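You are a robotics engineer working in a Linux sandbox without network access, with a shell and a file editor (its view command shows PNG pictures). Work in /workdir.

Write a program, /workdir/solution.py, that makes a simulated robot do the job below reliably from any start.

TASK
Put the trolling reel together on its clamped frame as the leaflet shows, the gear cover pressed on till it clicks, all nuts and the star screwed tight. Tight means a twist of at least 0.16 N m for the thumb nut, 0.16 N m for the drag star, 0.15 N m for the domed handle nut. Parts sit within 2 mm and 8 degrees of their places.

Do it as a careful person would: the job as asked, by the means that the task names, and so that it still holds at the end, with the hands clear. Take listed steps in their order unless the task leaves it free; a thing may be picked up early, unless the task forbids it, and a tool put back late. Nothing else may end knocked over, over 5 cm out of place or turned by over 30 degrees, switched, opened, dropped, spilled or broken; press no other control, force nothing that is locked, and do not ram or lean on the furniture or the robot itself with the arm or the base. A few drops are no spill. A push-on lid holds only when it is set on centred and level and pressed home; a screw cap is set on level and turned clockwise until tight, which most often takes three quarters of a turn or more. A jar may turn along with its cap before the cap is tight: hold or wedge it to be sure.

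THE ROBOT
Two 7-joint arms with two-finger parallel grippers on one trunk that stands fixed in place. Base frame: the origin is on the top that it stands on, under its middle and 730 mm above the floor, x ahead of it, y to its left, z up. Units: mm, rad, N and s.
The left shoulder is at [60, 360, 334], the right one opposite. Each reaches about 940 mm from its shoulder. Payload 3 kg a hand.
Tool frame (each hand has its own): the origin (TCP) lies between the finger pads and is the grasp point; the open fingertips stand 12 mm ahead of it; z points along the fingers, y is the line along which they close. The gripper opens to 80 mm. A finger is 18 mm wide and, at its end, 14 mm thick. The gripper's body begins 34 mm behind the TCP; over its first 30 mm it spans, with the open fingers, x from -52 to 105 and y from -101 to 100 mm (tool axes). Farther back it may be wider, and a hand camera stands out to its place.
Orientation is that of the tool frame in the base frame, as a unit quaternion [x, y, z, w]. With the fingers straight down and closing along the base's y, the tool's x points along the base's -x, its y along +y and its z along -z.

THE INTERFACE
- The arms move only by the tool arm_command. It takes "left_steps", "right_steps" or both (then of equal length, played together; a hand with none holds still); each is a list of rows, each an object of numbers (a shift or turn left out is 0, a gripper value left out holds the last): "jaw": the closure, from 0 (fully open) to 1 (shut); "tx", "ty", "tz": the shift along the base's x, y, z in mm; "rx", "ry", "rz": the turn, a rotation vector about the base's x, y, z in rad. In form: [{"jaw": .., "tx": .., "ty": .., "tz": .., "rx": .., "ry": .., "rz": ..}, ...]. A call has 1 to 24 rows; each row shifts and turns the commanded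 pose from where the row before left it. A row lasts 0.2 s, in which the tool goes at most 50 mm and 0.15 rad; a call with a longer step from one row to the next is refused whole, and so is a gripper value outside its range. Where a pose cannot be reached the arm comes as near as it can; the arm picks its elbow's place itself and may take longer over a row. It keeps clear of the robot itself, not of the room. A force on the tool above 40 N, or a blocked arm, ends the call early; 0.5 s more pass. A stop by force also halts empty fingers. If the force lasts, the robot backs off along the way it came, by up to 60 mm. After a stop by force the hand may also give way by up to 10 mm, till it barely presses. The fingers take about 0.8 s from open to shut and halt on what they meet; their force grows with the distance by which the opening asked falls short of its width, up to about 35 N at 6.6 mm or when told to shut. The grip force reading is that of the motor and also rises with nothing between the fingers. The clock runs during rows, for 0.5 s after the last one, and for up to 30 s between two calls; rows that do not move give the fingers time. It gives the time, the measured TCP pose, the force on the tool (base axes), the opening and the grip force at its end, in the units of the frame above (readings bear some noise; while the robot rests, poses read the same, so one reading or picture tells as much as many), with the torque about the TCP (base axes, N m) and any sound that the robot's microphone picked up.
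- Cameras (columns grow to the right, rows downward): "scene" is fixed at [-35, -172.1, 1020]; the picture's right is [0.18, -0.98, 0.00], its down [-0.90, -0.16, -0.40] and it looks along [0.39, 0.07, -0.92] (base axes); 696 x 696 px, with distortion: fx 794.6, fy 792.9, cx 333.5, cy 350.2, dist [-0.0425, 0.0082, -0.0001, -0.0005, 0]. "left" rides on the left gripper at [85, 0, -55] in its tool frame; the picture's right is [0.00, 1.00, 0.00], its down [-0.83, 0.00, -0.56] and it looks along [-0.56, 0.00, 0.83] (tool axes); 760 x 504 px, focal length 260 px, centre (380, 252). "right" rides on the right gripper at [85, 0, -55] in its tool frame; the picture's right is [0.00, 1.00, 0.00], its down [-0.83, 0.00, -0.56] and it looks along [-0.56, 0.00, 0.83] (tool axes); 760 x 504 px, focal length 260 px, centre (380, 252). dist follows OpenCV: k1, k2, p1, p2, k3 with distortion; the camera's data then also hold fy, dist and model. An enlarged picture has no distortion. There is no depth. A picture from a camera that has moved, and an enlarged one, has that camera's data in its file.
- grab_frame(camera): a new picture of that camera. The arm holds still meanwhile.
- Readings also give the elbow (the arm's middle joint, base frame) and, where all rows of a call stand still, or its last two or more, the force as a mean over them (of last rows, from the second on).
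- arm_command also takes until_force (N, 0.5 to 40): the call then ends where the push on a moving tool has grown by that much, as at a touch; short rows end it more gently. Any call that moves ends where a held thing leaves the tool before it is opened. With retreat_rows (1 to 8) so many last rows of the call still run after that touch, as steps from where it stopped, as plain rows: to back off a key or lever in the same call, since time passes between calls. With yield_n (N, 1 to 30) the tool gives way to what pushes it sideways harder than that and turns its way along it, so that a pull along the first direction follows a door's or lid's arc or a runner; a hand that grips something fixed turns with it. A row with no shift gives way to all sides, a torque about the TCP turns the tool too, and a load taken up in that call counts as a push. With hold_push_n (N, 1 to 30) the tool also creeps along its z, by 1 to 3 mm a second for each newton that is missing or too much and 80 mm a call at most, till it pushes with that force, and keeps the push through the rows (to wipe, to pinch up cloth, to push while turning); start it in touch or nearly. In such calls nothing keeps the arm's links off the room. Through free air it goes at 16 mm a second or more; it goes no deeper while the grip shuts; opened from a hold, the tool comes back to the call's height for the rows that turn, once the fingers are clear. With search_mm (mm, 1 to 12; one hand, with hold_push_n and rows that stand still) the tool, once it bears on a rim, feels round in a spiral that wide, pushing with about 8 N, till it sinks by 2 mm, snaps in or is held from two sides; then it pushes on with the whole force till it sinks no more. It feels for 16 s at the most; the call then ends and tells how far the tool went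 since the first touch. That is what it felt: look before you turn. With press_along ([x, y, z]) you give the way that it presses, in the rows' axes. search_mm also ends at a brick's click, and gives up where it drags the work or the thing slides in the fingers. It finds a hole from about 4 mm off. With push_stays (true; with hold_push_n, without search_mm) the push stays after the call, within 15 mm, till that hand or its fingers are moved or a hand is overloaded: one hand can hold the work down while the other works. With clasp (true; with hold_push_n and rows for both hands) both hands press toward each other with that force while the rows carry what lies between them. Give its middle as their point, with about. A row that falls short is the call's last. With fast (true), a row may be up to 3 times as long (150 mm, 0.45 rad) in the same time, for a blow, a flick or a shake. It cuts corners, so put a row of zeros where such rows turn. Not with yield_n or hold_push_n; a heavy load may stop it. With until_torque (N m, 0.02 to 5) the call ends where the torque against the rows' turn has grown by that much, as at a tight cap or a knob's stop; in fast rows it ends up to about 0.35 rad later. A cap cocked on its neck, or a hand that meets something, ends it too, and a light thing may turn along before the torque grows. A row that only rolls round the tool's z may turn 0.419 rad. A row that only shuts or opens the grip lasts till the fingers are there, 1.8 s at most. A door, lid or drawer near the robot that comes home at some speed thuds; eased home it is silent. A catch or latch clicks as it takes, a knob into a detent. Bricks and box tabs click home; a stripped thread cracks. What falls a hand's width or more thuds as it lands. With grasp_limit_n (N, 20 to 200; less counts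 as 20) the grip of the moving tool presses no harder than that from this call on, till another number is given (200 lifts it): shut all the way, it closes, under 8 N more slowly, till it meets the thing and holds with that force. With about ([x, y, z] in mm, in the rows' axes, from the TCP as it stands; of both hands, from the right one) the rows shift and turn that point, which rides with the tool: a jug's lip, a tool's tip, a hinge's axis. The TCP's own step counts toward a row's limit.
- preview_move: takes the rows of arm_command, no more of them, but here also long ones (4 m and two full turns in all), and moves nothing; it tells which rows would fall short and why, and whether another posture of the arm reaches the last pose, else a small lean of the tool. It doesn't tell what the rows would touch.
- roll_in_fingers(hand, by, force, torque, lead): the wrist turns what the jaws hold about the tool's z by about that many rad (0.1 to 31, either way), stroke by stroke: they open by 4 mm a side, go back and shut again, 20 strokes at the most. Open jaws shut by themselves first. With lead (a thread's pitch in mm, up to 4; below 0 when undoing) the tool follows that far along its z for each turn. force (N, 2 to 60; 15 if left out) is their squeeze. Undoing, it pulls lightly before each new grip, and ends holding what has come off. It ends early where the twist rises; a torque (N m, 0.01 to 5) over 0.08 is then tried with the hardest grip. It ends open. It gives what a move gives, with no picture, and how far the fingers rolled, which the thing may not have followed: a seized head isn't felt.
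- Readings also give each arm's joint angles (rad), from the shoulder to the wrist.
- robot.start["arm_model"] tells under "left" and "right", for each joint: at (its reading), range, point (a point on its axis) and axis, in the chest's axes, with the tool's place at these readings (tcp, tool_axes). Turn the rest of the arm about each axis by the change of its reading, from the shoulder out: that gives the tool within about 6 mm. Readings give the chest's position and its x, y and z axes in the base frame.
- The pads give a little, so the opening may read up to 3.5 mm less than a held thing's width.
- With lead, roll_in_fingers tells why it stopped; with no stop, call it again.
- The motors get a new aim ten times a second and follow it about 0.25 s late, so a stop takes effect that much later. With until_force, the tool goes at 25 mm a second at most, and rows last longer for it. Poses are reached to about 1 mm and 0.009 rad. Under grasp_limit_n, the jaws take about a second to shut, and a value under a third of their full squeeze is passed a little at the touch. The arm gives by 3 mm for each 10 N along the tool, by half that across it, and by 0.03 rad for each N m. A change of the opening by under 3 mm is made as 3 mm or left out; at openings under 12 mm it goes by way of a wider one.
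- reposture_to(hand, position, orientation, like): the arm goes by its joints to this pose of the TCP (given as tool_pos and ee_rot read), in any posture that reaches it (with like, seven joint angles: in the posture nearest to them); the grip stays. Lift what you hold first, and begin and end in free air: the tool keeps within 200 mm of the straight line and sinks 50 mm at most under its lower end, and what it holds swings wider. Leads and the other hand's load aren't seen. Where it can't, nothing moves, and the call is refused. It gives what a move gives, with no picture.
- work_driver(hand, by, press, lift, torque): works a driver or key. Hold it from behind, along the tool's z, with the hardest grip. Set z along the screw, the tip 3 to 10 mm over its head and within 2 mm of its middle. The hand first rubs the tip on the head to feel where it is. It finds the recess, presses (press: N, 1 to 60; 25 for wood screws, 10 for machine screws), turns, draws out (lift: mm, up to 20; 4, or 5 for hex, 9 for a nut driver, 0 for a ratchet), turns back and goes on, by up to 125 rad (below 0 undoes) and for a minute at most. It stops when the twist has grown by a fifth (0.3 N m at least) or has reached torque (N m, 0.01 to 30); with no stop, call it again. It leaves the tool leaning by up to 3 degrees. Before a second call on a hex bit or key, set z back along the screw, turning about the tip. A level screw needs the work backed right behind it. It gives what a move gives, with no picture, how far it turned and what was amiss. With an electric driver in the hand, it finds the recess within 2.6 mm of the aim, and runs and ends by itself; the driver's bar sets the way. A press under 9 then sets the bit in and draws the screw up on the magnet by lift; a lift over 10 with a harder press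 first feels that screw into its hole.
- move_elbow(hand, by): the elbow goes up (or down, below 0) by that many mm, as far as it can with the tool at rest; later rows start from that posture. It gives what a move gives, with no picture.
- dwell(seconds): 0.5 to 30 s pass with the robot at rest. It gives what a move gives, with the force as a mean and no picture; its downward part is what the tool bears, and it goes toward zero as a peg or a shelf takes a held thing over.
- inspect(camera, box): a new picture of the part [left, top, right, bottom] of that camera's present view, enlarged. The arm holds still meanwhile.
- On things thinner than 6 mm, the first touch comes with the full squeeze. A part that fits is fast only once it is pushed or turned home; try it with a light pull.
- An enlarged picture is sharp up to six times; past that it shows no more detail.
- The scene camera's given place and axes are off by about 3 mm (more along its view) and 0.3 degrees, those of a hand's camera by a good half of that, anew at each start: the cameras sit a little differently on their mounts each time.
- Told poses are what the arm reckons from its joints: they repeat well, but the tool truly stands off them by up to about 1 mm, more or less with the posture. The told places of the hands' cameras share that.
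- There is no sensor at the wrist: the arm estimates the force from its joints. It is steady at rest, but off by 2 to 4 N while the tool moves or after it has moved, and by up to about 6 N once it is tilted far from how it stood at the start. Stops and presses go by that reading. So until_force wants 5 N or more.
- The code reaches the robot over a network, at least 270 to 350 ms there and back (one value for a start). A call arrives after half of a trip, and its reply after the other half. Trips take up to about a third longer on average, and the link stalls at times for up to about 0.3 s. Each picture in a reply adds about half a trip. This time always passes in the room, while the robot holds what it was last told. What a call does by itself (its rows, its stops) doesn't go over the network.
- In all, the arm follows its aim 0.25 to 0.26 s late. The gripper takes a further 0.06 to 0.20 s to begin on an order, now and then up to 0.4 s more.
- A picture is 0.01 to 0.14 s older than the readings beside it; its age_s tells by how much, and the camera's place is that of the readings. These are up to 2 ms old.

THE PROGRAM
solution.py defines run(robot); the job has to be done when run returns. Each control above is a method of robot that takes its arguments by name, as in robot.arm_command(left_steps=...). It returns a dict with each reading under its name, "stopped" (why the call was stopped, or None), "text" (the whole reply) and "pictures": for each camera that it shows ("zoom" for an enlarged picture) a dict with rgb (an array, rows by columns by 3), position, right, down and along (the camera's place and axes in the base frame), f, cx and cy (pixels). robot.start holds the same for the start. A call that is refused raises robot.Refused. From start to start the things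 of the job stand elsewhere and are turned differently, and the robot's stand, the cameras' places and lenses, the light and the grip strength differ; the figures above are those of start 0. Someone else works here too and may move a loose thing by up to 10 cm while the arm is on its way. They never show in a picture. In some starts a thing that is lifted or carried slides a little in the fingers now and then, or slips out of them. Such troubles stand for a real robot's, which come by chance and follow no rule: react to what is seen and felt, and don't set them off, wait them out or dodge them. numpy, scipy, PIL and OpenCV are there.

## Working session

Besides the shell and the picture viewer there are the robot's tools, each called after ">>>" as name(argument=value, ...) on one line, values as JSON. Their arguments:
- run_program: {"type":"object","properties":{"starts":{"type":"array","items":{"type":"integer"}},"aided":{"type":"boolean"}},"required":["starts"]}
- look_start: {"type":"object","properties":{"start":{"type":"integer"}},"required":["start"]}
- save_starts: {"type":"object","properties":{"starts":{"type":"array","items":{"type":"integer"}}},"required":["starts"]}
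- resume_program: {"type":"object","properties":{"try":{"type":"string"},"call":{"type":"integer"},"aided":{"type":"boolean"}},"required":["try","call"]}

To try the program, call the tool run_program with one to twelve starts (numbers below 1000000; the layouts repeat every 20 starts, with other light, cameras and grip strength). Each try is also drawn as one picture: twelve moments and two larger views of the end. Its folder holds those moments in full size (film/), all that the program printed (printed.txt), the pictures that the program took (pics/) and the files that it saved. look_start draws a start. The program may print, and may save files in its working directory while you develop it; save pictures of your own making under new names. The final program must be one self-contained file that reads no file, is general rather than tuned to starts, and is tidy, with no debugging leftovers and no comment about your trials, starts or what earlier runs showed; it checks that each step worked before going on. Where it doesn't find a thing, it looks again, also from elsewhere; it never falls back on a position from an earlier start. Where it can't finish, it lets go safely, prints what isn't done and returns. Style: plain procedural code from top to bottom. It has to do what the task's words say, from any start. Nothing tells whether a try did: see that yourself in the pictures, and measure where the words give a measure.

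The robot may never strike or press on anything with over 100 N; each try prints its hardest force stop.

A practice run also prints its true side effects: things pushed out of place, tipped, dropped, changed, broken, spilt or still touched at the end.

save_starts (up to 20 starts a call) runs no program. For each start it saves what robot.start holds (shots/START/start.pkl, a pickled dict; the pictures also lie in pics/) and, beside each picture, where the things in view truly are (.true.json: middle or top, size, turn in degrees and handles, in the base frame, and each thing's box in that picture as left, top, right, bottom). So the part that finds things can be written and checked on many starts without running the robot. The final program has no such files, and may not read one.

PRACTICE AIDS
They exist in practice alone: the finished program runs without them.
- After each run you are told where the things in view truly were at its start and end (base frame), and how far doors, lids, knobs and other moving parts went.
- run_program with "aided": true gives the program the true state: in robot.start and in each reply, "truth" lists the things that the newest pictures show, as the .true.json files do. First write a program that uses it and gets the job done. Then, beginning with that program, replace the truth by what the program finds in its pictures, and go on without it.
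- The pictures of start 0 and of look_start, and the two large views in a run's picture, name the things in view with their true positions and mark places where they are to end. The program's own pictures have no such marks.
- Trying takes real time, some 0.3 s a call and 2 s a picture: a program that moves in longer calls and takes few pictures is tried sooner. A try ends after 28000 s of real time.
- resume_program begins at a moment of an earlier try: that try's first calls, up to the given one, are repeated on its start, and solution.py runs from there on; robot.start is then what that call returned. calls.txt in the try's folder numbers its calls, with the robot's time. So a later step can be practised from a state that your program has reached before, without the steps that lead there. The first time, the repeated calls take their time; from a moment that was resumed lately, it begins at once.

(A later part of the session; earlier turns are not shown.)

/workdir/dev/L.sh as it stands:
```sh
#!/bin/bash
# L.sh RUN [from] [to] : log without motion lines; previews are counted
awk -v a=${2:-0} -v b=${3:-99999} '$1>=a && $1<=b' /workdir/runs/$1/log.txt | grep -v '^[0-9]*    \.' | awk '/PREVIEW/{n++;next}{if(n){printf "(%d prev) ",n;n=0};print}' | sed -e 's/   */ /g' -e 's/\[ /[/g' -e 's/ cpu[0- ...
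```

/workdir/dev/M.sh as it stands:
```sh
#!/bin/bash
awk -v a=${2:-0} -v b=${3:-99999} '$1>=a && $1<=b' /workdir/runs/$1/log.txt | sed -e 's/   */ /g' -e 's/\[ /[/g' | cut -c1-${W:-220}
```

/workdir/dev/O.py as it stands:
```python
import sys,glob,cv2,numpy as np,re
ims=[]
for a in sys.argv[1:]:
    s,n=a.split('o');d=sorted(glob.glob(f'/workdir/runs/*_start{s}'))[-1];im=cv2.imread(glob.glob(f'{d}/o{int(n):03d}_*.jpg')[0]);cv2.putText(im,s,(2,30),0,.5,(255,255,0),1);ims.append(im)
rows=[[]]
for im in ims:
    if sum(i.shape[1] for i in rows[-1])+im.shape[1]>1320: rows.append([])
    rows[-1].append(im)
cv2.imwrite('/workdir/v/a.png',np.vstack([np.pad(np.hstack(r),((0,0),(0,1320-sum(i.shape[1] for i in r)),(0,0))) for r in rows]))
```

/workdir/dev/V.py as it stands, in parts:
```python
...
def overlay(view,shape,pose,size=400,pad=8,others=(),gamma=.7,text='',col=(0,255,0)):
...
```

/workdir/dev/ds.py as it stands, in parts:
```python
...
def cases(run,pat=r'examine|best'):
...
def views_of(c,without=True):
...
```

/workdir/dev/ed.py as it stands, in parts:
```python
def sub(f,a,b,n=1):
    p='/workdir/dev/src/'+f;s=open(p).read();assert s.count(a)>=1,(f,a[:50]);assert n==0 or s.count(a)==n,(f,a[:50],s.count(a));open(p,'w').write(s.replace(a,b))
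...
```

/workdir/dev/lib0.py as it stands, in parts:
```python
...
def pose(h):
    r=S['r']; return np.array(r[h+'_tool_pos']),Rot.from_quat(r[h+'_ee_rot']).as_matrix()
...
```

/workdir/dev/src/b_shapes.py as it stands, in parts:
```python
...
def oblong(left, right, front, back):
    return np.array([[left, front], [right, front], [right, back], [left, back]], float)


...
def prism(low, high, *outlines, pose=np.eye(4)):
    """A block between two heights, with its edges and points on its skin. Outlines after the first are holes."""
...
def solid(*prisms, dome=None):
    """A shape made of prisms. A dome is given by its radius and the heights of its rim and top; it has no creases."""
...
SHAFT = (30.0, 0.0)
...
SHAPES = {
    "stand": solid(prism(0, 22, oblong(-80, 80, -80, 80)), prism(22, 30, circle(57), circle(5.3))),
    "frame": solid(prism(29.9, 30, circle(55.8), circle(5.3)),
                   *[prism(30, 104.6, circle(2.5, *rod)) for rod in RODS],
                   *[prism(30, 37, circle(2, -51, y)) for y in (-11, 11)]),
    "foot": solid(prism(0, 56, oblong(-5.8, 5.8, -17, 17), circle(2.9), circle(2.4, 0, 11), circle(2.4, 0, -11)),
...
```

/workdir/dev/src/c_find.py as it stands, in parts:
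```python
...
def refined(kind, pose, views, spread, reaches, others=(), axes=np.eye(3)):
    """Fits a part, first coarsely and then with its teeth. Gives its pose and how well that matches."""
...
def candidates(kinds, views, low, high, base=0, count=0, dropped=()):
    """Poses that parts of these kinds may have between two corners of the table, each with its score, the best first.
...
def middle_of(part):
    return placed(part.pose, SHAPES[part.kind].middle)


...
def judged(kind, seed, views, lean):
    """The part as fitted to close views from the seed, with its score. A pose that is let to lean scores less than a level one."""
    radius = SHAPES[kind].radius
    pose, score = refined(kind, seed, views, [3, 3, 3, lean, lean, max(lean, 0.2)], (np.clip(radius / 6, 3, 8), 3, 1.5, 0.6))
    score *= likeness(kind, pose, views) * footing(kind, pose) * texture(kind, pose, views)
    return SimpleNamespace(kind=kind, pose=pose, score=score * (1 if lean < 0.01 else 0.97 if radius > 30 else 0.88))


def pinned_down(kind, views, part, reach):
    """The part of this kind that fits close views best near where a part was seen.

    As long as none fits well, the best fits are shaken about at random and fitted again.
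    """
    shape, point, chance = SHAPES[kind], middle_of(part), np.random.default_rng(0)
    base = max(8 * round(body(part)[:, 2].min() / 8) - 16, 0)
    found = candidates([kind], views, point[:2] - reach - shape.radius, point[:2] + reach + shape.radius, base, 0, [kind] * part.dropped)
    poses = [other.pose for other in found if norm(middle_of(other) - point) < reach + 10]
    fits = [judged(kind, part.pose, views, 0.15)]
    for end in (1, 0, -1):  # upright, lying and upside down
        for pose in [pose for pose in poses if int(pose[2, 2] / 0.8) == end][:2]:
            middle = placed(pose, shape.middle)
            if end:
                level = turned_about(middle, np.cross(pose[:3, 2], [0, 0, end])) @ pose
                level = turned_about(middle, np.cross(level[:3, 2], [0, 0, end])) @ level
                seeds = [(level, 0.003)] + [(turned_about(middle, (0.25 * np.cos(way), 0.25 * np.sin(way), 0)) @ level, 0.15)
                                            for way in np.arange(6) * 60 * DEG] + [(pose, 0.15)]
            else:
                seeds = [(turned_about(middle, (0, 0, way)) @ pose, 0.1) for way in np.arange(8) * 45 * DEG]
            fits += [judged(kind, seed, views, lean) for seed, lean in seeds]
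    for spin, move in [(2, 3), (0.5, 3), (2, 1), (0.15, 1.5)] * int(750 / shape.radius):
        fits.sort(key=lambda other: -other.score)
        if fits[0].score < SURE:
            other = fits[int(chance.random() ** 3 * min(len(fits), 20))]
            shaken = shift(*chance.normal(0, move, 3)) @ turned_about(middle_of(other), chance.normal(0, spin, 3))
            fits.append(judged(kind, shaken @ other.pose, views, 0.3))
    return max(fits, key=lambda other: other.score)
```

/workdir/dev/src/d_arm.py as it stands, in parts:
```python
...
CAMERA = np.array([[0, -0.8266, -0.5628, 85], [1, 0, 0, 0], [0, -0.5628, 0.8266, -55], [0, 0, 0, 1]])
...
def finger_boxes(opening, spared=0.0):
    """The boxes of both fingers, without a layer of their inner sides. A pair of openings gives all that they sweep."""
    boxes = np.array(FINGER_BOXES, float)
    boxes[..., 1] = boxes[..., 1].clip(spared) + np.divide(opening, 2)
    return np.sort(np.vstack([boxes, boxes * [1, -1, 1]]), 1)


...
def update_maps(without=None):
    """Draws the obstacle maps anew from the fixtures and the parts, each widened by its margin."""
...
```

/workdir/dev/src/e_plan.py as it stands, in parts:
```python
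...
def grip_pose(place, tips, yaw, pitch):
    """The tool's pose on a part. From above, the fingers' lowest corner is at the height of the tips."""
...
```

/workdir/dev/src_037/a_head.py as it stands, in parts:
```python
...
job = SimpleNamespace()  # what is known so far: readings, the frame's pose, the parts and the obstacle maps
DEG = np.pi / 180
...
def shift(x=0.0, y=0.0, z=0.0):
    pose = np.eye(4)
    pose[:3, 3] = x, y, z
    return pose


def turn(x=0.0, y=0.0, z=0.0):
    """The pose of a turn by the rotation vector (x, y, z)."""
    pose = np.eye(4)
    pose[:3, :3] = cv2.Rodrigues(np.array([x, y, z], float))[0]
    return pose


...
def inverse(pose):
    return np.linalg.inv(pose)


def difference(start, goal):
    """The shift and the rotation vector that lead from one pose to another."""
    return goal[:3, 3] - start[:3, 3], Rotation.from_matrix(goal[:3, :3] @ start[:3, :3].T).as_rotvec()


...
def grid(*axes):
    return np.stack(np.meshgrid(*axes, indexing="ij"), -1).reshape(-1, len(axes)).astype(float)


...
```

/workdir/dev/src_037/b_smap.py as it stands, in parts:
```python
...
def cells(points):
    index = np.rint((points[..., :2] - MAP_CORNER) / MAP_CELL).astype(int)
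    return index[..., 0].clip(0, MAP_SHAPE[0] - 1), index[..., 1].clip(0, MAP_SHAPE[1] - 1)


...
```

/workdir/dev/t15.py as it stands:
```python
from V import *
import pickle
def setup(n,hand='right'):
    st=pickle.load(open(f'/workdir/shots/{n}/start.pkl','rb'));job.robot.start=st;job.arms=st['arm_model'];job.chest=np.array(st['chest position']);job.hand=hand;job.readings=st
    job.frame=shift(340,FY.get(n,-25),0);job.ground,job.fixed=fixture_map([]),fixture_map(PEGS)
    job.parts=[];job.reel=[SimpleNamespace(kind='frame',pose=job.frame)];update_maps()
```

View /workdir/v/b.png

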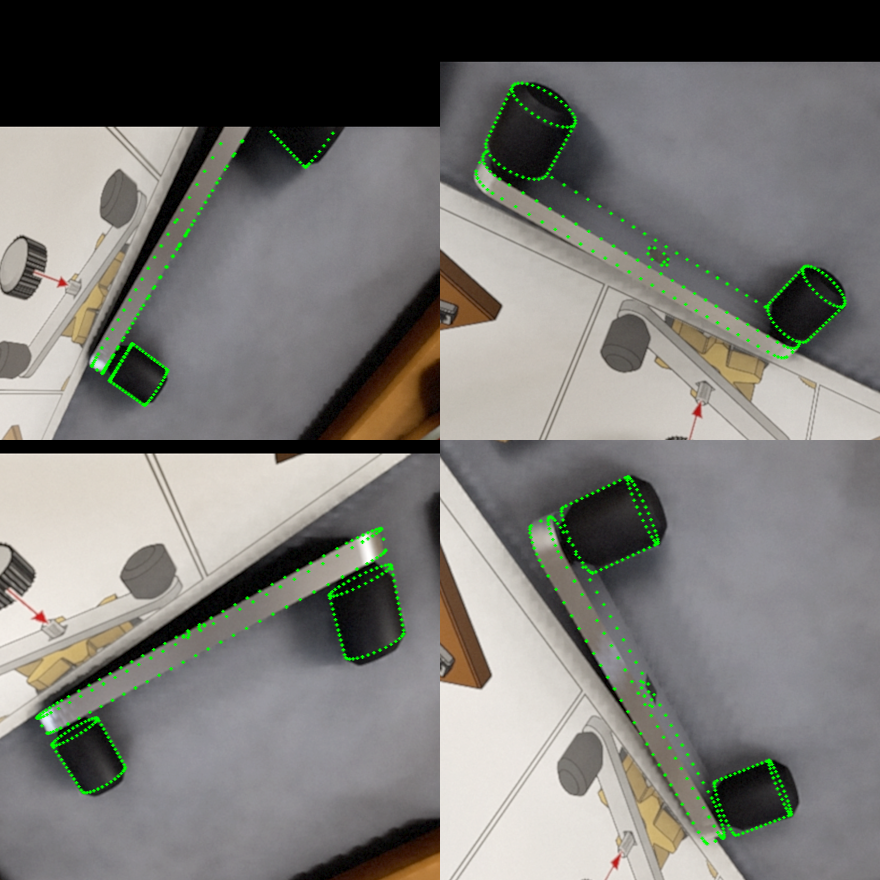

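```bash
cd /workdir/dev; export OMP_NUM_THREADS=1; cat > t77.py <<'E'
from ds import *
for c in cases('037_start148'):
    if c.o in('76','77'):
        V=views_of(c);job.parts=[];update_maps();S=SHAPES['handle'];pt=np.array([518,-45.])
        F=candidates(['handle'],V,pt-20-S.radius,pt+20+S.radius,0,0,['handle'])
        print(len(F))
        for i,f in enumerate(F):
            if i<6 or (f.pose[0,2]<-.9): print(i,'%.2f'%f.score,middle_of(f).round(),f.pose[:3,2].round(2),'-> %.2f'%judged('handle',f.pose,V,.1).score)
print(job.ground[cells(np.array([[x,-44] for x in range(500,540,4)],float))])
E
python3 t77.py; sed -n 45,103p src/c_fit.py
```

```text
96
0 0.34 [517. -43.   9.] [-1.    0.01 -0.03] -> 0.32
1 0.32 [515. -43.  14.] [-0.89  0.09  0.44] -> 0.32
2 0.30 [501. -90.  63.] [-0.77  0.28 -0.58] -> 0.28
3 0.30 [517. -46.  14.] [-1.    0.04  0.02] -> 0.30
4 0.26 [511. -43.  12.] [0.01 0.01 1.  ] -> 0.07
5 0.26 [499. -90.  70.] [-0.77  0.16 -0.61] -> 0.44
6 0.26 [516. -61.  15.] [-0.99  0.14  0.03] -> 0.32
9 0.22 [516. -59.  24.] [-0.98  0.19  0.01] -> 0.21
28 0.16 [516. -42.  24.] [-0.98  0.2   0.01] -> 0.18
29 0.16 [519. -22.  65.] [-1.    0.04  0.  ] -> 0.11
31 0.15 [521. -22.  72.] [-0.99  0.15 -0.04] -> 0.14
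44 0.12 [516. -50.  31.] [-1.    0.04 -0.01] -> 0.12
49 0.10 [520. -21.  80.] [-1.   -0.04 -0.01] -> 0.13
52 0.10 [521. -23.  57.] [-0.98  0.18 -0.03] -> 0.09
56 0.04 [517. -61.   9.] [-1.    0.07 -0.05] -> 0.24
63 0.00 [525.  20.  58.] [-0.99  0.15 -0.01] -> 0.00
96
0 0.32 [516. -66.  24.] [-1.    0.06  0.02] -> 0.31
1 0.28 [517. -49.  25.] [-1.    0.   -0.01] -> 0.28
2 0.28 [519. -46.  16.] [-0.99  0.08 -0.1 ] -> 0.30
3 0.27 [520. -52.  25.] [-0.4   0.    0.92] -> 0.22
4 0.23 [516. -31.  15.] [-0.88  0.09  0.47] -> 0.23
5 0.23 [520. -53.  27.] [-0.38 -0.03  0.93] -> 0.20
7 0.20 [517. -52.  32.] [-1.    0.09  0.03] -> 0.17
10 0.17 [521.   6.  81.] [-0.98  0.18  0.  ] -> 0.11
17 0.17 [520.   7.  73.] [-1.    0.07  0.02] -> 0.12
19 0.16 [520.   6.  57.] [-0.99  0.12  0.02] -> 0.14
24 0.14 [522. -38.  63.] [-0.99  0.13 -0.01] -> 0.14
25 0.14 [521.   5.  65.] [-0.99  0.13  0.02] -> 0.14
32 0.10 [522. -32.  57.] [-0.99  0.1  -0.01] -> 0.12
34 0.06 [516. -61.   7.] [-1.    0.09  0.03] -> 0.02
35 0.05 [517. -43.   8.] [-1.    0.08  0.05] -> 0.03
[-0.   -0.   -0.   -0.   -0.   -0.   -0.    4.71 11.63 18.55]


def probe(view, pose, edges, reach):
    """Looks for the picture's edges across those of the model, up to the reach.

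    Gives for each piece of edge its place and the way across it in the camera's frame, its length in the picture,
    and how far off in mm the picture's edges lie, with their worth from 0 to 1.
    """
    into = inverse(eye_of(view)) @ pose
    local = placed(into, edges[:, 0])
    spots = pixels(view, local)
    runs = pixels(view, local + edges[:, 1] @ into[:3, :3].T) - spots
    along = unit(runs)
    across = along[:, ::-1] * [1, -1]
    grain = np.median(local[:, 2]) / view.f
    step = max(reach / grain / 6, 0.7)
    level = int(np.clip(np.log2(step) + 0.3, 0, 3))
    count = int(np.ceil(reach / grain / step)) + 2
    offsets = step * np.arange(-count, count + 1)
    lines = spots[:, None] + offsets[:, None] * across[:, None]
    sides = [BRIGHTNESS[colours(view, lines + side * max(step, 1.2) * along[:, None], level)] for side in (-1, 0, 1)]
    profile = sum(sides) / 3
    strength = norm(profile[:, 2:] - profile[:, :-2]) - 0.7 * norm(sides[2] - sides[0])[:, 1:-1]
    before, middle, after = strength[:, :-2], strength[:, 1:-1], strength[:, 2:]
    between = (0.5 * (after - before) / np.maximum(2 * middle - before - after, 1e-6)).clip(-1, 1)
    peak = (middle >= before) & (middle > after) & (middle > 0)
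    return SimpleNamespace(local=local, ways=np.c_[across, -(across * local[:, :2]).sum(1) / local[:, 2]], lengths=norm(runs),
                           misses=(offsets[2:-2] + step * between) * local[:, 2:] / view.f,
                           worth=peak * middle ** 2 / (middle ** 2 + 0.12 ** 2))


def fit(shape, pose, views, spread, reaches, others=(), axes=np.eye(3), mount=False):
    """Moves the shape till its edges lie on those of the views, and gives that pose.

    The spread tells how far the pose may be off along and about the axes. With mount, the camera's own place on
    the hand is corrected too.
    """
    firmness = 1 / np.r_[spread, np.array([2, 2, 2, 0.005, 0.005, 0.005]) if mount else np.full(6, 1e-6)] ** 2
    total = np.zeros(12)
    for reach in reaches:
        shown = [(view, edges_in(view, shape, pose, others)) for view in views]
        for _ in range(3):
            normal, pull, middle = np.diag(firmness), -firmness * total, placed(pose, shape.middle)
            for view, edges in [pair for pair in shown if len(pair[1]) > 5]:
                found, eye = probe(view, pose, edges, reach), eye_of(view)
                worth = found.worth ** 2 * np.exp(-(found.misses / reach) ** 2)
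                misses = found.misses[np.arange(len(edges)), worth.argmax(1)]
                weights = worth.max(1) / (1 + (3 * misses / reach) ** 2) * found.lengths / found.lengths.sum() * 600 / reach ** 2
                turned = found.ways @ eye[:3, :3].T
                slopes = np.c_[turned @ axes, np.cross(placed(eye, found.local) - middle, turned) @ axes,
                               -found.ways, -np.cross(found.local, found.ways)]
                normal += slopes.T @ (slopes * weights[:, None])
                pull += slopes.T @ (weights * misses)
            step = np.linalg.solve(normal, pull)
            total += step
            pose = shift(*(middle + axes @ step[:3])) @ turn(*(axes @ step[3:6])) @ shift(*-middle) @ pose
            if mount:
                job.mounts[views[0].camera] = job.mounts[views[0].camera] @ shift(*step[6:9]) @ turn(*step[9:])
    return pose
```

```bash
cd /workdir/dev; cat > /tmp/e.py <<'E'
from ed import *
sub('c_find.py','[(2, 3), (0.5, 3), (2, 1), (0.15, 1.5)] * int(750 / shape.radius)','[(2, 3), (0.1, 6), (0.5, 3), (2, 1), (0.15, 1.5), (0.1, 6)] * int(750 / shape.radius)')
E
PYTHONPATH=. python3 /tmp/e.py; export OMP_NUM_THREADS=1; python3 t51.py 148o76 148o77 ; cd ..; grep SETBACK runs/037_start159/log.txt | cut -c1-150 | head -24; T=$(grep "== STEP 4" runs/037_start159/log.txt | tail -1 | cut -d' ' -f1); W=200 dev/L.sh 037_start159 $T 9999 | sed -n 1,30p
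```

```text
148o76 handle 0.31 ag0.32 lk1.00 tx1.00 ft1.00 t72 [512. -44.  17.] | was False 75.6 [] 7s
148o77 handle 0.45 ag0.46 lk1.00 tx1.00 ft1.00 t86 [510. -43.   9.] | was False 88.4 [] 8s
543 SETBACK do_step do_step/check_seat/give_up_seat : the head plate is not on its seat
612 SETBACK do_step do_step/bring/<genexpr>/fetch/examine : the head plate is not where it was seen
1123 SETBACK do_step do_step/bring/<genexpr>/fetch/take/take/travel/travel/route : there is no clear way for the hand
1149 SETBACK do_step do_step/bring/<genexpr>/fetch/take/take/travel/travel/route : there is no clear way for the hand
1186 SETBACK do_step do_step/bring/<genexpr>/fetch/take/take/travel/travel/route : there is no clear way for the hand
1215 SETBACK do_step do_step/bring/<genexpr>/fetch/take/take/travel/travel/route : there is no clear way for the hand
1554 SETBACK do_step do_step/bring/<genexpr>/fetch/take/_drop : dropped on purpose
1751 SETBACK do_step do_step/check_seat/give_up_seat : the sleeve is not on its seat
1917 SETBACK do_step do_step/bring/<genexpr>/fetch/take/_drop : dropped on purpose
2059 SETBACK do_step do_step/check_seat/give_up_seat : the cover is not on its seat
2607 SETBACK do_step do_step/bring/<genexpr>/fetch/take/take : the handle has moved
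2634 SETBACK do_step do_step/bring/<genexpr>/fetch/examine : the handle is not where it was seen
2728 SETBACK do_step do_step/bring/<genexpr>/fetch/take/take/check_hold : the handle is not in the hand as it should be
2913 SETBACK do_step do_step/bring/<genexpr>/fetch/put_on/travel/_drop : dropped on purpose
2957 SETBACK do_step do_step/bring/<genexpr>/fetch/examine : the handle is not where it was seen
3048 SETBACK do_step do_step/bring/<genexpr>/fetch/examine : the handle is not where it was seen
3180 SETBACK do_step do_step/bring/<genexpr>/fetch/examine : the handle is not where it was seen
3295 SETBACK do_step do_step/bring/<genexpr>/fetch/examine : the handle is not where it was seen
3422 SETBACK do_step do_step/bring/<genexpr>/fetch/examine : the handle is not where it was seen
3508 SETBACK do_step do_step/bring/<genexpr>/fetch/examine : the handle is not where it was seen
3672 SETBACK do_step do_step/bring/<genexpr>/fetch/take/take : the handle did not come with the hand
3836 SETBACK do_step do_step/bring/<genexpr>/fetch/examine : the handle is not where it was seen
444 seen_on_reel spool off[0.6 -1.1 0. ] [341.8 -26.5 21. ] y15.9 t0.6 s0.85 next0.67 o12 wound reel spool[340.0, -25.0, 67.0]y-176.0t0;
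444 do_step DONE spool real1202
444 == STEP 4 head plate call 228
444 plan_for head plate left yaw330 pitch0 open24 cost3.0 spotNone
483 examine head plate [451.6 -186.7 10.2] y-0.7 t0.1 up1.0 [0.8] o13
483 plan_for head plate left yaw330 pitch0 open24 cost2.8 spotNone
506 take head plate hover0.83 all0.82 d[-0. 0. -0.] w8.7/9.9
513 has_slid head plate False d[-0.1 1.3 -0. ] r[-0.1 0.1 -0.1] tight0.31 loose0.33 d[3.7 0.9 4.3] r[0.5 -2.9 0.3] o14
535 seen_on_reel head plate off[0.3 -0.1 -0.8] [341.4 -25.5 85.2] y-0.1 t0.3 s0.31 next0.30 o15
543 seen_on_reel head plate off[-0.4 0. 11.8] [340.8 -25.4 97.8] y0.8 t0.1 s0.26 next0.25 o16
543 SETBACK do_step do_step/check_seat/give_up_seat : the head plate is not on its seat
548 recover lost[('head plate', array([341.2, -25.4, 121. ]))]
563 hunt head plate at[341.2 -25.4 121. ] True [319.4 -0.2 84. ]up0.0 0.26 TRUTH reel head plate[461.0, -79.0, 54.0]y-31.0t20;
563 plan_for head plate NONE
612 best head plate [311.6 15.3 85.9] y-29.1 t88.6 [0.23] o17
612 SETBACK do_step do_step/bring/<genexpr>/fetch/examine : the head plate is not where it was seen
635 recover lost[]
673 survey handle(138,-194)0.68 star(331,-260)0.66 black(351,100)0.70 steel(327,170)0.71 domed(222,-27)0.71 cover(122,-55)0.58 thumb(173,55)0.71 thumb(259,125)0.67 thumb(470,121)0.66 head(464,-82)0.46
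673 TRUTH reel head plate[461.0, -79.0, 54.0]y-31.0t20; white spacer sleeve[176.0, -288.0, 7.0]y-87.0t90;
(2 prev) 673 plan_for head plate right yaw105 pitch30 open24 cost6.9 spotNone
713 examine head plate* [450.4 -82. 22.1] y59.4 t18.8 up0.9 [0.67] o18 reel head plate[461.0, -79.0, 54.0]y-31.0t20;
713 plan_for head plate right yaw315 pitch-10 open24 cost5.8 spotNone
757 take head plate hover0.71 all0.69 d[-0. 0. 0.2] w9.1/9.9
763 has_slid head plate False d[-1.2 0.8 0.7] r[0.5 -0.7 0.5] tight0.71 loose0.77 d[-0.9 1. 1.5] r[0.2 0.6 1.4] o19
783 seen_on_reel head plate off[-0.2 -0. 0.8] [341. -25.4 86.8] y0.1 t0.5 s0.68 next0.65 o20 reel head plate[340.0, -25.0, 121.0]y-90.0t0;
783 do_step DONE head plate real2256
783 == STEP 5 thumb nut call 358
783 plan_for thumb nut right yaw0 pitch0 open36 cost4.2 spotNone
799 examine thumb nut [172.9 55.3 0.3] y-4.8 t0.0 up1.0 [0.75] o21
799 plan_for thumb nut right yaw75 pitch0 open36 cost3.8 spotNone
```

```bash
cd /workdir; W=200 dev/M.sh 037_start159 500 536; python3 dev/O.py 159o14 159o15;  W=170 dev/L.sh 037_start159 1060 1260
```

```text
502 . l arm until_for=7 [481.8 -186.3 56.8] y-30.9 t0.5 F [-1.6 1.7 -1.2] Tz0.07 w 24.1 q3 0.24 q7 0.53 
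503 . l arm [481.7 -186.3 57. ] y-30.9 t0.4 F [-1.7 2.2 -0.8] Tz0.07 w 9.7 q3 0.24 q7 0.53 
506 . l arm until_for=20 [481.1 -186. 103.4] y-30.9 t0.5 F [1.7 2. -4.3] Tz-0.10 w 8.7 q3 0.26 q7 0.52 
506 take head plate hover0.83 all0.82 d[-0. 0. -0.] w8.7/9.9 cpu0.3
508 . l arm [481.3 -186. 143. ] y-30.9 t0.6 F [-1. 2.2 -6.1] Tz-0.08 w 8.7 q3 0.27 q7 0.51 
510 . l arm [372.6 -24.6 175.9] y-29.8 t0.6 F [3.5 3.9 8.9] Tz-0.01 w 8.9 q3 0.35 q7 0.41 
511 . l arm [370.3 -25.7 169.6] y-29.8 t0.2 F [0.9 3.9 9.3] Tz-0.07 w 8.9 q3 0.35 q7 0.42 
512 . l arm [370.3 -25.7 169.5] y-29.8 t0.2 F [0.8 3.8 9.4] Tz-0.06 w 8.9 q3 0.35 q7 0.42 
513 . l arm [370.8 -25.4 169.4] y-29.8 t0.3 F [-0.4 3.5 8.9] Tz-0.12 w 8.9 q3 0.35 q7 0.41 
513 has_slid head plate False d[-0.1 1.3 -0. ] r[-0.1 0.1 -0.1] tight0.31 loose0.33 d[3.7 0.9 4.3] r[0.5 -2.9 0.3] o14 cpu2.4
517 . l arm [371. -26.3 168.5] y-30.1 t0.3 F [-0.2 8.5 21.6] Tz-0.11 w 8.9 q3 0.35 q7 0.42 
518 . l arm [370.5 -25.7 165.8] y-30.1 t0.5 F [-2.8 6. 21.3] Tz-0.04 w 8.9 q3 0.35 q7 0.43 
520 . l arm [370.5 -26.2 165.7] y-30.0 t0.2 F [-2.6 7.1 23.4] Tz-0.05 w 8.9 q3 0.35 q7 0.43 
524 . l arm until_for=7 [368.4 -26.6 118.8] y-30.3 t0.9 F [0.8 3.4 -1.7] Tz-0.04 w 8.9 q3 0.32 q7 0.48 
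525 . l arm [368.6 -26.5 118.6] y-30.1 t0.9 F [-1. 1. -1.3] Tz-0.09 w 16.9 q3 0.32 q7 0.48 
527 . l arm [368.3 -26.6 140.5] y-30.1 t0.9 F [0.7 0.3 -2.3] Tz-0.03 w 16.9 q3 0.34 q7 0.45 
530 . l arm [368.4 -26.6 140.2] y-30.1 t0.9 F [0.7 0.3 -2.3] Tz-0.02 w 80.0 q3 0.34 q7 0.45 
531 . l arm [330.9 -19.6 203.6] y-30.2 t0.3 F [1.8 1.9 -2.4] Tz-0.06 w 80.0 q3 0.39 q7 0.41 
535 . l arm [341.5 -14. 204.6] y-90.2 t0.3 F [-1.7 1.6 -2. ] Tz0.01 w 80.0 q3 0.35 q7 -0.66 
535 seen_on_reel head plate off[0.3 -0.1 -0.8] [341.4 -25.5 85.2] y-0.1 t0.3 s0.31 next0.30 o15 cpu0.7
1072 seen_on_reel main gear off[0.3 0.1 -0.3] [371.5 -25.2 95.7] y-31.5 t0.9 s0.47 next0.39 o32 main gear[372.0, -25.0, 100.0]y-135.0t4;
(1 prev) 1095 seen_on_reel main gear off[0. -0.8 -0.6] [371.2 -26.1 95.4] y-29.6 t0.2 s0.56 next0.56 o33 main gear[372.0, -25.0, 100.0]y-135.0t4;
1095 do_step DONE main gear real2774
1095 == STEP 9 pinion call 530
1095 plan_for pinion right yaw255 pitch0 open30 cost8.5 spotNone
1123 examine pinion [43.1 105.5 0.1] y11.1 t0.0 up1.0 [1.0] o34
(2 prev) 1123 plan_for pinion right yaw240 pitch0 open30 cost8.1 spotNone
1123 SETBACK do_step do_step/bring/<genexpr>/fetch/take/take/travel/travel/route : there is no clear way for the hand
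1138 recover lost[]
(2 prev) 1138 plan_for pinion right yaw210 pitch-20 open30 cost11.2 spotNone
1149 examine pinion [42.9 105.6 0.6] y-14.6 t0.4 up1.0 [0.86] o35
(2 prev) 1149 plan_for pinion right yaw45 pitch20 open30 cost12.0 spotNone
1149 SETBACK do_step do_step/bring/<genexpr>/fetch/take/take/travel/travel/route : there is no clear way for the hand
1162 recover lost[]
(2 prev) 1162 plan_for pinion right yaw225 pitch-20 open30 cost13.2 spotNone
(6 prev) 1186 examine pinion [42.8 105.4 0.6] y11.2 t0.1 up1.0 [0.88] o36
(2 prev) 1186 plan_for pinion right yaw210 pitch-20 open30 cost12.0 spotNone
1186 SETBACK do_step do_step/bring/<genexpr>/fetch/take/take/travel/travel/route : there is no clear way for the hand
1197 recover lost[]
(2 prev) 1197 plan_for pinion right yaw255 pitch-10 open30 cost14.8 spotNone
(3 prev) 1215 examine pinion [42.9 105.6 0.7] y11.2 t0.1 up1.0 [0.88] o37
(2 prev) 1215 plan_for pinion right yaw285 pitch0 open30 cost14.7 spotNone
1215 SETBACK do_step do_step/bring/<genexpr>/fetch/take/take/travel/travel/route : there is no clear way for the hand
1225 recover lost[]
1225 plan_for pinion left yaw270 pitch10 open30 cost15.5 spotNone
1251 examine pinion [43.5 107. 0.1] y11.1 t0.0 up1.0 [0.75] o38
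1251 plan_for pinion left yaw0 pitch48 open30 cost15.2 spotNone
```

View /workdir/v/a.png

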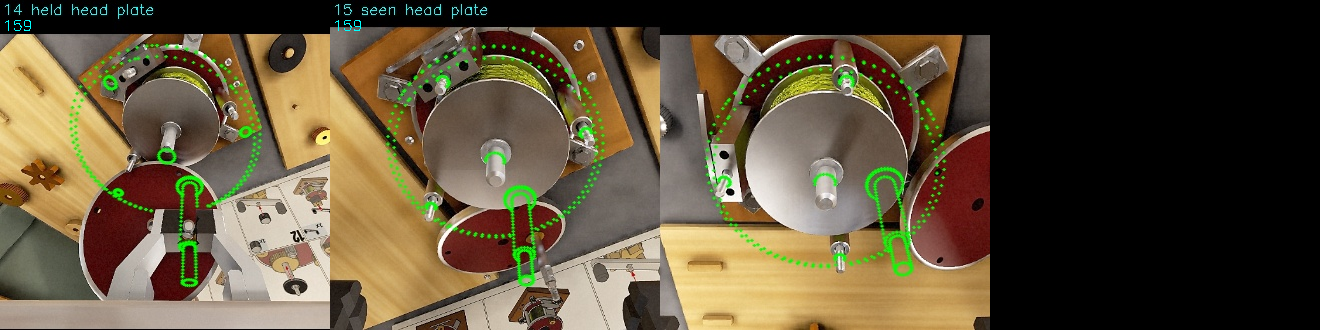

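```bash
cd /workdir/dev; export OMP_NUM_THREADS=1; cat > t78.py <<'E'
import re,glob,collections,numpy as np
T=collections.defaultdict(list)
for f in glob.glob('/workdir/runs/03[357]*/log.txt'):
    for l in open(f):
        m=re.match(r'(\d+) has_slid ([a-z ]+) (True|False) .*tight(\S+) loose(\S+).* o(\d+)',l)
        if m: T[m[2]].append((max(float(m[4]),float(m[5])),f.split('start')[1][:3]+'o'+m[6],m[3][0]))
for k,v in T.items(): print(k,len(v),sorted(v)[:4])
E
python3 t78.py; cat > t79.py <<'E'
from ds import *
def held_view(run,t,hand,w):
    calls=[(int(l.split()[0]),float(l.split()[1]),l.split()[3]) for l in open(f'/workdir/runs/{run}/calls.txt') if len(l.split())>3]
    Z=sorted(int(os.path.basename(f).split('_')[0]) for f in glob.glob(f'/workdir/runs/{run}/pics/*_zoom.png'))
    ins=[(n,t) for n,t,k in calls if k=='inspect'];pic=dict(zip([n for n,t in ins],Z));n=[n for n,tt in ins if tt<=t+1.2][-1]
    c=SimpleNamespace(run=run,ns=[n],pics=[pic[n]],hand=hand,pos=np.zeros(3));v=views_of(c)[0]
    fingers=[prism(low[2],high[2],oblong(low[0],high[0],low[1],high[1])) for low,high in finger_boxes(w)]
    v.blockers=[(solid(*fingers),v.told@inverse(CAMERA))];return v
v=held_view('037_start159',513,'left',8.9);hand=v.told@inverse(CAMERA);kind='head plate'
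held=inverse(grip_pose(SHAFT,35,330*DEG,0))
t=time.time()
R=[(refined(kind,hand@shift(x,0,z)@turn(y=p)@held,[v],[3,1,3,.08,.15,.08],(8,4,2,1,.5),axes=hand[:3,:3]),x,z,p) for x,z,p in grid((0,),(0,8,16),np.arange(-1.5,1.6,.15))]
R.sort(key=lambda r:-r[0][1]);print(time.time()-t)
for (P,s),x,z,p in R[:5]: print('%.2f'%s,x,z,p,[a.round(2) for a in difference(held,inverse(hand)@P)])
cv2.imwrite('/workdir/v/a.png',np.hstack([overlay(v,SHAPES[kind],R[i][0][0],500) for i in (0,1)]))
E
python3 t79.py
```

```text
foot 48 [(0.76, '111o6', 'F'), (0.76, '131o2', 'F'), (0.77, '131o4', 'F'), (0.79, '148o3', 'F')]
pillar 71 [(0.29, '131o21', 'T'), (0.83, '124o8', 'F'), (0.86, '131o13', 'F'), (0.87, '109o7', 'T')]
spool 33 [(0.78, '134o11', 'F'), (0.78, '157o11', 'F'), (0.79, '125o11', 'F'), (0.8, '148o14', 'F')]
head plate 33 [(0.33, '159o14', 'F'), (0.72, '111o22', 'F'), (0.73, '147o15', 'F'), (0.74, '134o14', 'F')]
thumb nut 117 [(0.75, '130o30', 'F'), (0.76, '129o2', 'F'), (0.77, '116o34', 'F'), (0.77, '136o30', 'F')]
main gear 31 [(0.74, '159o31', 'F'), (0.77, '103o29', 'F'), (0.78, '113o42', 'F'), (0.79, '133o34', 'F')]
pinion 48 [(0.63, '110o46', 'T'), (0.63, '110o47', 'F'), (0.74, '141o30', 'F'), (0.78, '116o45', 'F')]
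black washer 32 [(0.73, '134o35', 'F'), (0.76, '108o36', 'F'), (0.76, '125o37', 'F'), (0.76, '129o38', 'F')]
steel washer 32 [(0.73, '126o50', 'F'), (0.83, '109o43', 'F'), (0.83, '124o39', 'F'), (0.84, '134o38', 'F')]
sleeve 31 [(0.81, '126o53', 'F'), (0.82, '140o44', 'F'), (0.83, '116o54', 'F'), (0.83, '152o42', 'F')]
cover 57 [(0.69, '152o53', 'T'), (0.74, '152o52', 'F'), (0.74, '152o55', 'T'), (0.76, '152o76', 'F')]
star 27 [(0.83, '109o52', 'F'), (0.86, '110o66', 'F'), (0.86, '133o52', 'F'), (0.87, '118o48', 'F')]
handle 99 [(0.56, '118o52', 'F'), (0.56, '138o51', 'F'), (0.59, '140o90', 'F'), (0.6, '116o64', 'F')]
domed nut 29 [(0.6, '116o73', 'F'), (0.69, '116o72', 'F'), (0.69, '116o74', 'T'), (0.74, '108o60', 'F')]
2.4987053871154785
0.48 0.0 8.0 1.0499999999999985 [array([ 27.31,  -0.81, -39.15]), array([ 0.01,  1.06, -0.01])]
0.40 0.0 0.0 -1.35 [array([-63.03,  -4.64, -10.99]), array([ 0.08, -1.34,  0.11])]
0.36 0.0 0.0 1.4999999999999982 [array([ 22.15,  -1.97, -71.59]), array([ 0.09,  1.52, -0.04])]
0.35 0.0 0.0 1.1999999999999984 [array([ 25.59,  -1.25, -54.89]), array([ 0.03,  1.18, -0.04])]
0.34 0.0 0.0 -1.2000000000000002 [array([-61.42,  -2.19,  -5.58]), array([ 0.04, -1.21,  0.04])]
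```

View /workdir/v/a.png

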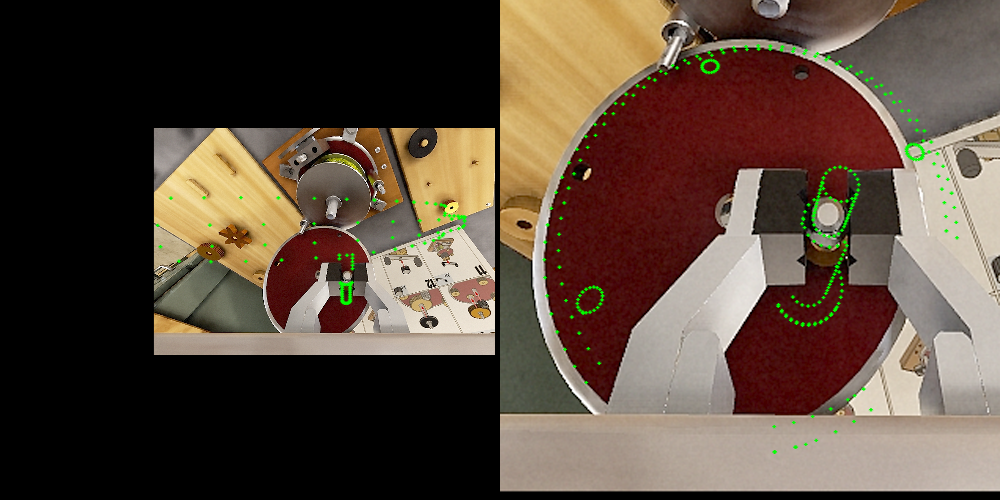

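```bash
cd /workdir; W=150 dev/L.sh 037_start150 1078 9999 | grep -v "recover\|has_slid" | sed -n 1,45p; T=$(grep "DROP ON PURPOSE foot" runs/037_start143/log.txt | tail -1 | cut -d' ' -f1); W=150 dev/L.sh 037_start143 $T 9999 | grep -v "recover\|has_slid" | sed -n 1,45p
```

```text
1078 take thumb nut hover0.74 all0.74 d[-0. -0. -0.] w20.9/21.4
(1 prev) 1078 SETBACK do_step o_step/bring/<genexpr>/fetch/put_on/travel/travel/route/passable_share : the hand cannot reach its goal
1092 set_aside thumb nut [143.2 -181.4 -0.4] y-14.8 t0.0
(2 prev) 1094 plan_for thumb nut left yaw210 pitch-20 open36 cost12.0 spotNone
1104 examine thumb nut* [142.7 -181.3 -0. ] y3.4 t0.0 up1.0 [0.76] o24
(2 prev) 1104 plan_for thumb nut left yaw180 pitch-20 open36 cost12.3 spotNone
1131 take thumb nut hover0.88 all0.77 d[-0. -0.3 0.1] w21.1/21.4
(3 prev) 1136 DROP ON PURPOSE thumb nut [197.8 -196.5 315.4]
1139 SETBACK do_step do_step/bring/<genexpr>/fetch/put_on/travel/_drop : dropped on purpose
1160 hunt thumb nut at[194.2 -196.8 315.4] False [128.8 -481.4 6.8]up1.0 0.34 [136.3 -751.3 7.8]up1.0 0.43 TRUTH thumb nut[129.0, -482.0, 7.0]y142.0t0
1214 survey black(349,-299)0.55 star(331,-658)0.49 thumb(136,-752)0.52 cover(99,-642)0.42 main(330,-745)0.44 thumb(130,-480)0.49 steel(287,-259)0.45 d
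1214 TRUTH reel handle[282.0, -600.0, 17.0]y82.0t87; thumb nut[51.0, 35.0, 7.0]y98.0t180;
1214 plan_for thumb nut right yaw195 pitch20 open36 cost8.3 spotNone
1239 examine thumb nut* [137.2 -751. -0. ] y-170.5 t0.0 up1.0 [0.76] o25
1239 plan_for thumb nut right yaw165 pitch-20 open36 cost10.3 spotNone
1258 take thumb nut hover0.81 all0.76 d[-0.3 -0.1 -0.2] w20.6/21.4
1259 DROP ON PURPOSE thumb nut [134.2 -749.4 81.9]
1262 SETBACK do_step do_step/bring/<genexpr>/fetch/take/_drop : dropped on purpose
1280 hunt thumb nut at[136.7 -749.9 83.2] True [136.1 -748.7 6.8]up1.0 0.63 [129.9 -479.5 8. ]up1.0 0.49 [528.6 -651.3 37.2]up-0.6 0.13 TRUTH thumb nu
1280 plan_for thumb nut right yaw210 pitch20 open36 cost10.9 spotNone
1291 examine thumb nut* [137. -749.6 -0. ] y-1.6 t0.0 up1.0 [0.78] o26
1291 plan_for thumb nut right yaw330 pitch20 open36 cost11.2 spotNone
1308 take thumb nut hover0.77 all0.77 d[-0. 0.3 -1. ] w20.6/21.4
1309 DROP ON PURPOSE thumb nut [138.8 -749.5 64.2]
1313 SETBACK do_step do_step/bring/<genexpr>/fetch/take/_drop : dropped on purpose
1329 hunt thumb nut at[137.1 -749.3 64.9] True [136.9 -747.2 7. ]up1.0 0.68 [129.9 -479.5 8. ]up1.0 0.49 [528.6 -651.3 37.2]up-0.6 0.13 TRUTH thumb nu
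1329 plan_for thumb nut right yaw195 pitch20 open36 cost11.9 spotNone
1342 examine thumb nut* [136.6 -748.2 -0. ] y0.7 t0.0 up1.0 [0.75] o27
1342 plan_for thumb nut right yaw240 pitch20 open36 cost12.2 spotNone
1359 take thumb nut hover0.76 all0.75 d[0. 0.2 -0.8] w20.6/21.4
1393 seen_on_reel thumb nut off[0.4 -0.8 -0.5] [289.7 -423.3 98.5] y89.7 t0.4 s0.69 next0.30 o29 thumb nut[289.0, -425.0, 106.0]y41.0t0;
1393 do_step DONE thumb nut real2825
1393 == STEP 6 thumb nut call 673
1393 plan_for thumb nut right yaw345 pitch38 open36 cost15.4 spotNone
1409 examine thumb nut* [130.2 -481.5 -0. ] y-136.2 t0.0 up1.0 [0.77] o30
1409 plan_for thumb nut right yaw75 pitch48 open36 cost15.2 spotNone
1429 take thumb nut hover0.72 all0.74 d[-0.1 0. -0.4] w20.6/21.4
1458 seen_on_reel thumb nut off[-0.8 0.2 -0.6] [348.9 -372.7 98.4] y-59.7 t0.5 s0.68 next0.34 o32 thumb nut[349.0, -375.0, 106.0]y-145.0t0;
1458 do_step DONE thumb nut real2948
1458 == STEP 7 thumb nut call 716
1458 plan_for thumb nut right yaw345 pitch-90 open36 cost23.2 spot[402.8 -658.8 18.7]
1484 best thumb nut [529.1 -639.6 43.8] y-160.7 t44.4 [0.18, 0.32] o33
1484 SETBACK do_step do_step/bring/<genexpr>/fetch/examine : the thumb nut is not where it was seen
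1550 survey cover(98,-643)0.76 domed(234,-744)0.63 star(330,-659)0.50 sleeve(269,-690)0.53 handle(282,-599)0.37 black(351,-299)0.42 steel(288,-259)0.3
1550 TRUTH reel handle[282.0, -600.0, 17.0]y82.0t87; thumb nut[51.0, 35.0, 7.0]y98.0t180;
238 DROP ON PURPOSE foot [299.7 -225.6 166.5]
242 SETBACK do_step do_step/bring/<genexpr>/fetch/put_on/travel/_drop : dropped on purpose
261 hunt foot at[294.1 -224.9 152.9] True [289.7 -233.4 137.4]up-0.0 0.28 TRUTH reel foot[486.0, -109.0, 19.0]y-33.0t90;
261 plan_for foot right yaw90 pitch30 open26 cost17.8 spotNone
301 best foot [283.9 -201.1 100.4] y-1.1 t21.3 [0.18] o2
301 SETBACK do_step do_step/bring/<genexpr>/fetch/examine : the foot is not where it was seen
348 survey spool(428,-558)0.78 handle(226,-484)0.60 domed(130,-484)0.78 head(448,-382)0.56 thumb(442,30)0.68 star(331,-460)0.57 thumb(130,-73)0.64 sle
348 TRUTH reel foot[486.0, -109.0, 19.0]y-33.0t90;
348 plan_for foot NONE
382 examine foot* [502.9 -84.9 13.6] y-122.4 t89.5 up-0.0 [0.66] o3 reel foot[486.0, -109.0, 19.0]y-33.0t90;
382 plan_for foot NONE
382 plan_for pillar right yaw75 pitch0 open26 cost6.3 spot[159.6 24.4 0. ]
408 examine pillar [415.7 -99.4 8. ] y23.2 t0.1 up1.0 [0.8] o4
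408 plan_for pillar right yaw0 pitch0 open26 cost5.8 spot[159.6 24.4 0. ]
436 take pillar hover0.92 all0.85 d[0.2 0.1 -0. ] w10.9/12.0
450 set_aside pillar [159.6 24.7 -0.4] y45.2 t0.0
450 make_room foot
450 plan_for foot left yaw0 pitch-52 open48 cost25.6 spot[168.6 -145.7 5.8]
483 examine foot* [501.8 -84.7 14.8] y-122.2 t89.9 up0.0 [0.66] o6 reel foot[486.0, -109.0, 19.0]y-33.0t90;
483 plan_for foot left yaw0 pitch-52 open48 cost24.5 spot[168.6 -145.7 5.8]
513 take foot hover0.84 all0.72 d[-0. -0.1 -0.1] w33.5/34.0
513 SETBACK do_step do_step/bring/<genexpr>/fetch/set_aside/travel/travel/route : there is no clear way for the hand
562 hunt foot at[487.2 -107.4 20.2] True [487.3 -106.5 19.5]up0.0 0.63 TRUTH reel foot[486.0, -107.0, 19.0]y-32.0t90;
562 plan_for foot left yaw0 pitch-52 open48 cost27.5 spot[120.8 -165.5 5.8]
604 examine foot* [472.5 -130.6 14.9] y58.4 t89.8 up0.0 [0.68] o7 reel foot[486.0, -107.0, 19.0]y-32.0t90;
604 plan_for foot left yaw0 pitch-52 open48 cost26.7 spot[120.8 -165.5 5.8]
635 take foot hover0.81 all0.80 d[0.1 -0.1 -0.3] w33.5/34.0
655 set_aside foot [121. -165.2 6.3] y44.7 t90.0
655 plan_for foot right yaw0 pitch-45 open48 cost22.5 spot[150.6 -140.9 0. ]
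689 examine foot* [160.5 -126.6 5.6] y-135.4 t90.0 up-0.0 [0.6] o9 reel foot[139.0, -147.0, 11.0]y135.0t90;
689 plan_for foot right yaw0 pitch-45 open48 cost22.8 spot[150.6 -140.9 0. ]
708 best foot [160.6 -126.5 5.6] y-135.4 t90.0 0.05 o10
708 SETBACK do_step do_step/bring/<genexpr>/fetch/take/take : the foot has moved
712 plan_for foot right yaw0 pitch-45 open48 cost30.8 spot[150.6 -140.9 0. ]
727 best foot [139.2 -147.2 12.3] y-128.2 t52.2 [0.12] o11
727 SETBACK do_step do_step/bring/<genexpr>/fetch/examine : the foot is not where it was seen
777 survey spool(428,-557)0.82 sleeve(206,-551)0.91 star(331,-460)0.73 head(448,-382)0.59 domed(129,-484)0.81 black(351,-100)0.74 pillar(160,23)0.62 c
777 TRUTH reel foot[55.0, -110.0, 11.0]y132.0t90;
809 hunt foot at[341.1 -224.5 -0. ] True [524.7 -439.5 44.7]up1.0 0.40 TRUTH reel foot[55.0, -110.0, 11.0]y132.0t90;
(2 prev) 809 plan_for foot right yaw0 pitch10 open48 cost18.5 spotNone
838 best foot [525.5 -404.3 42.2] y92.6 t89.8 [0.34] o12
838 SETBACK do_step do_step/bring/<genexpr>/fetch/examine : the foot is not where it was seen
891 survey spool(428,-558)0.84 head(448,-383)0.62 handle(226,-484)0.60 pillar(159,24)0.66 cover(223,-195)0.54 steel(280,-32)0.61 thumb(512,-12)0.64 do
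891 TRUTH reel foot[55.0, -110.0, 11.0]y132.0t90;
891 plan_for foot NONE
```

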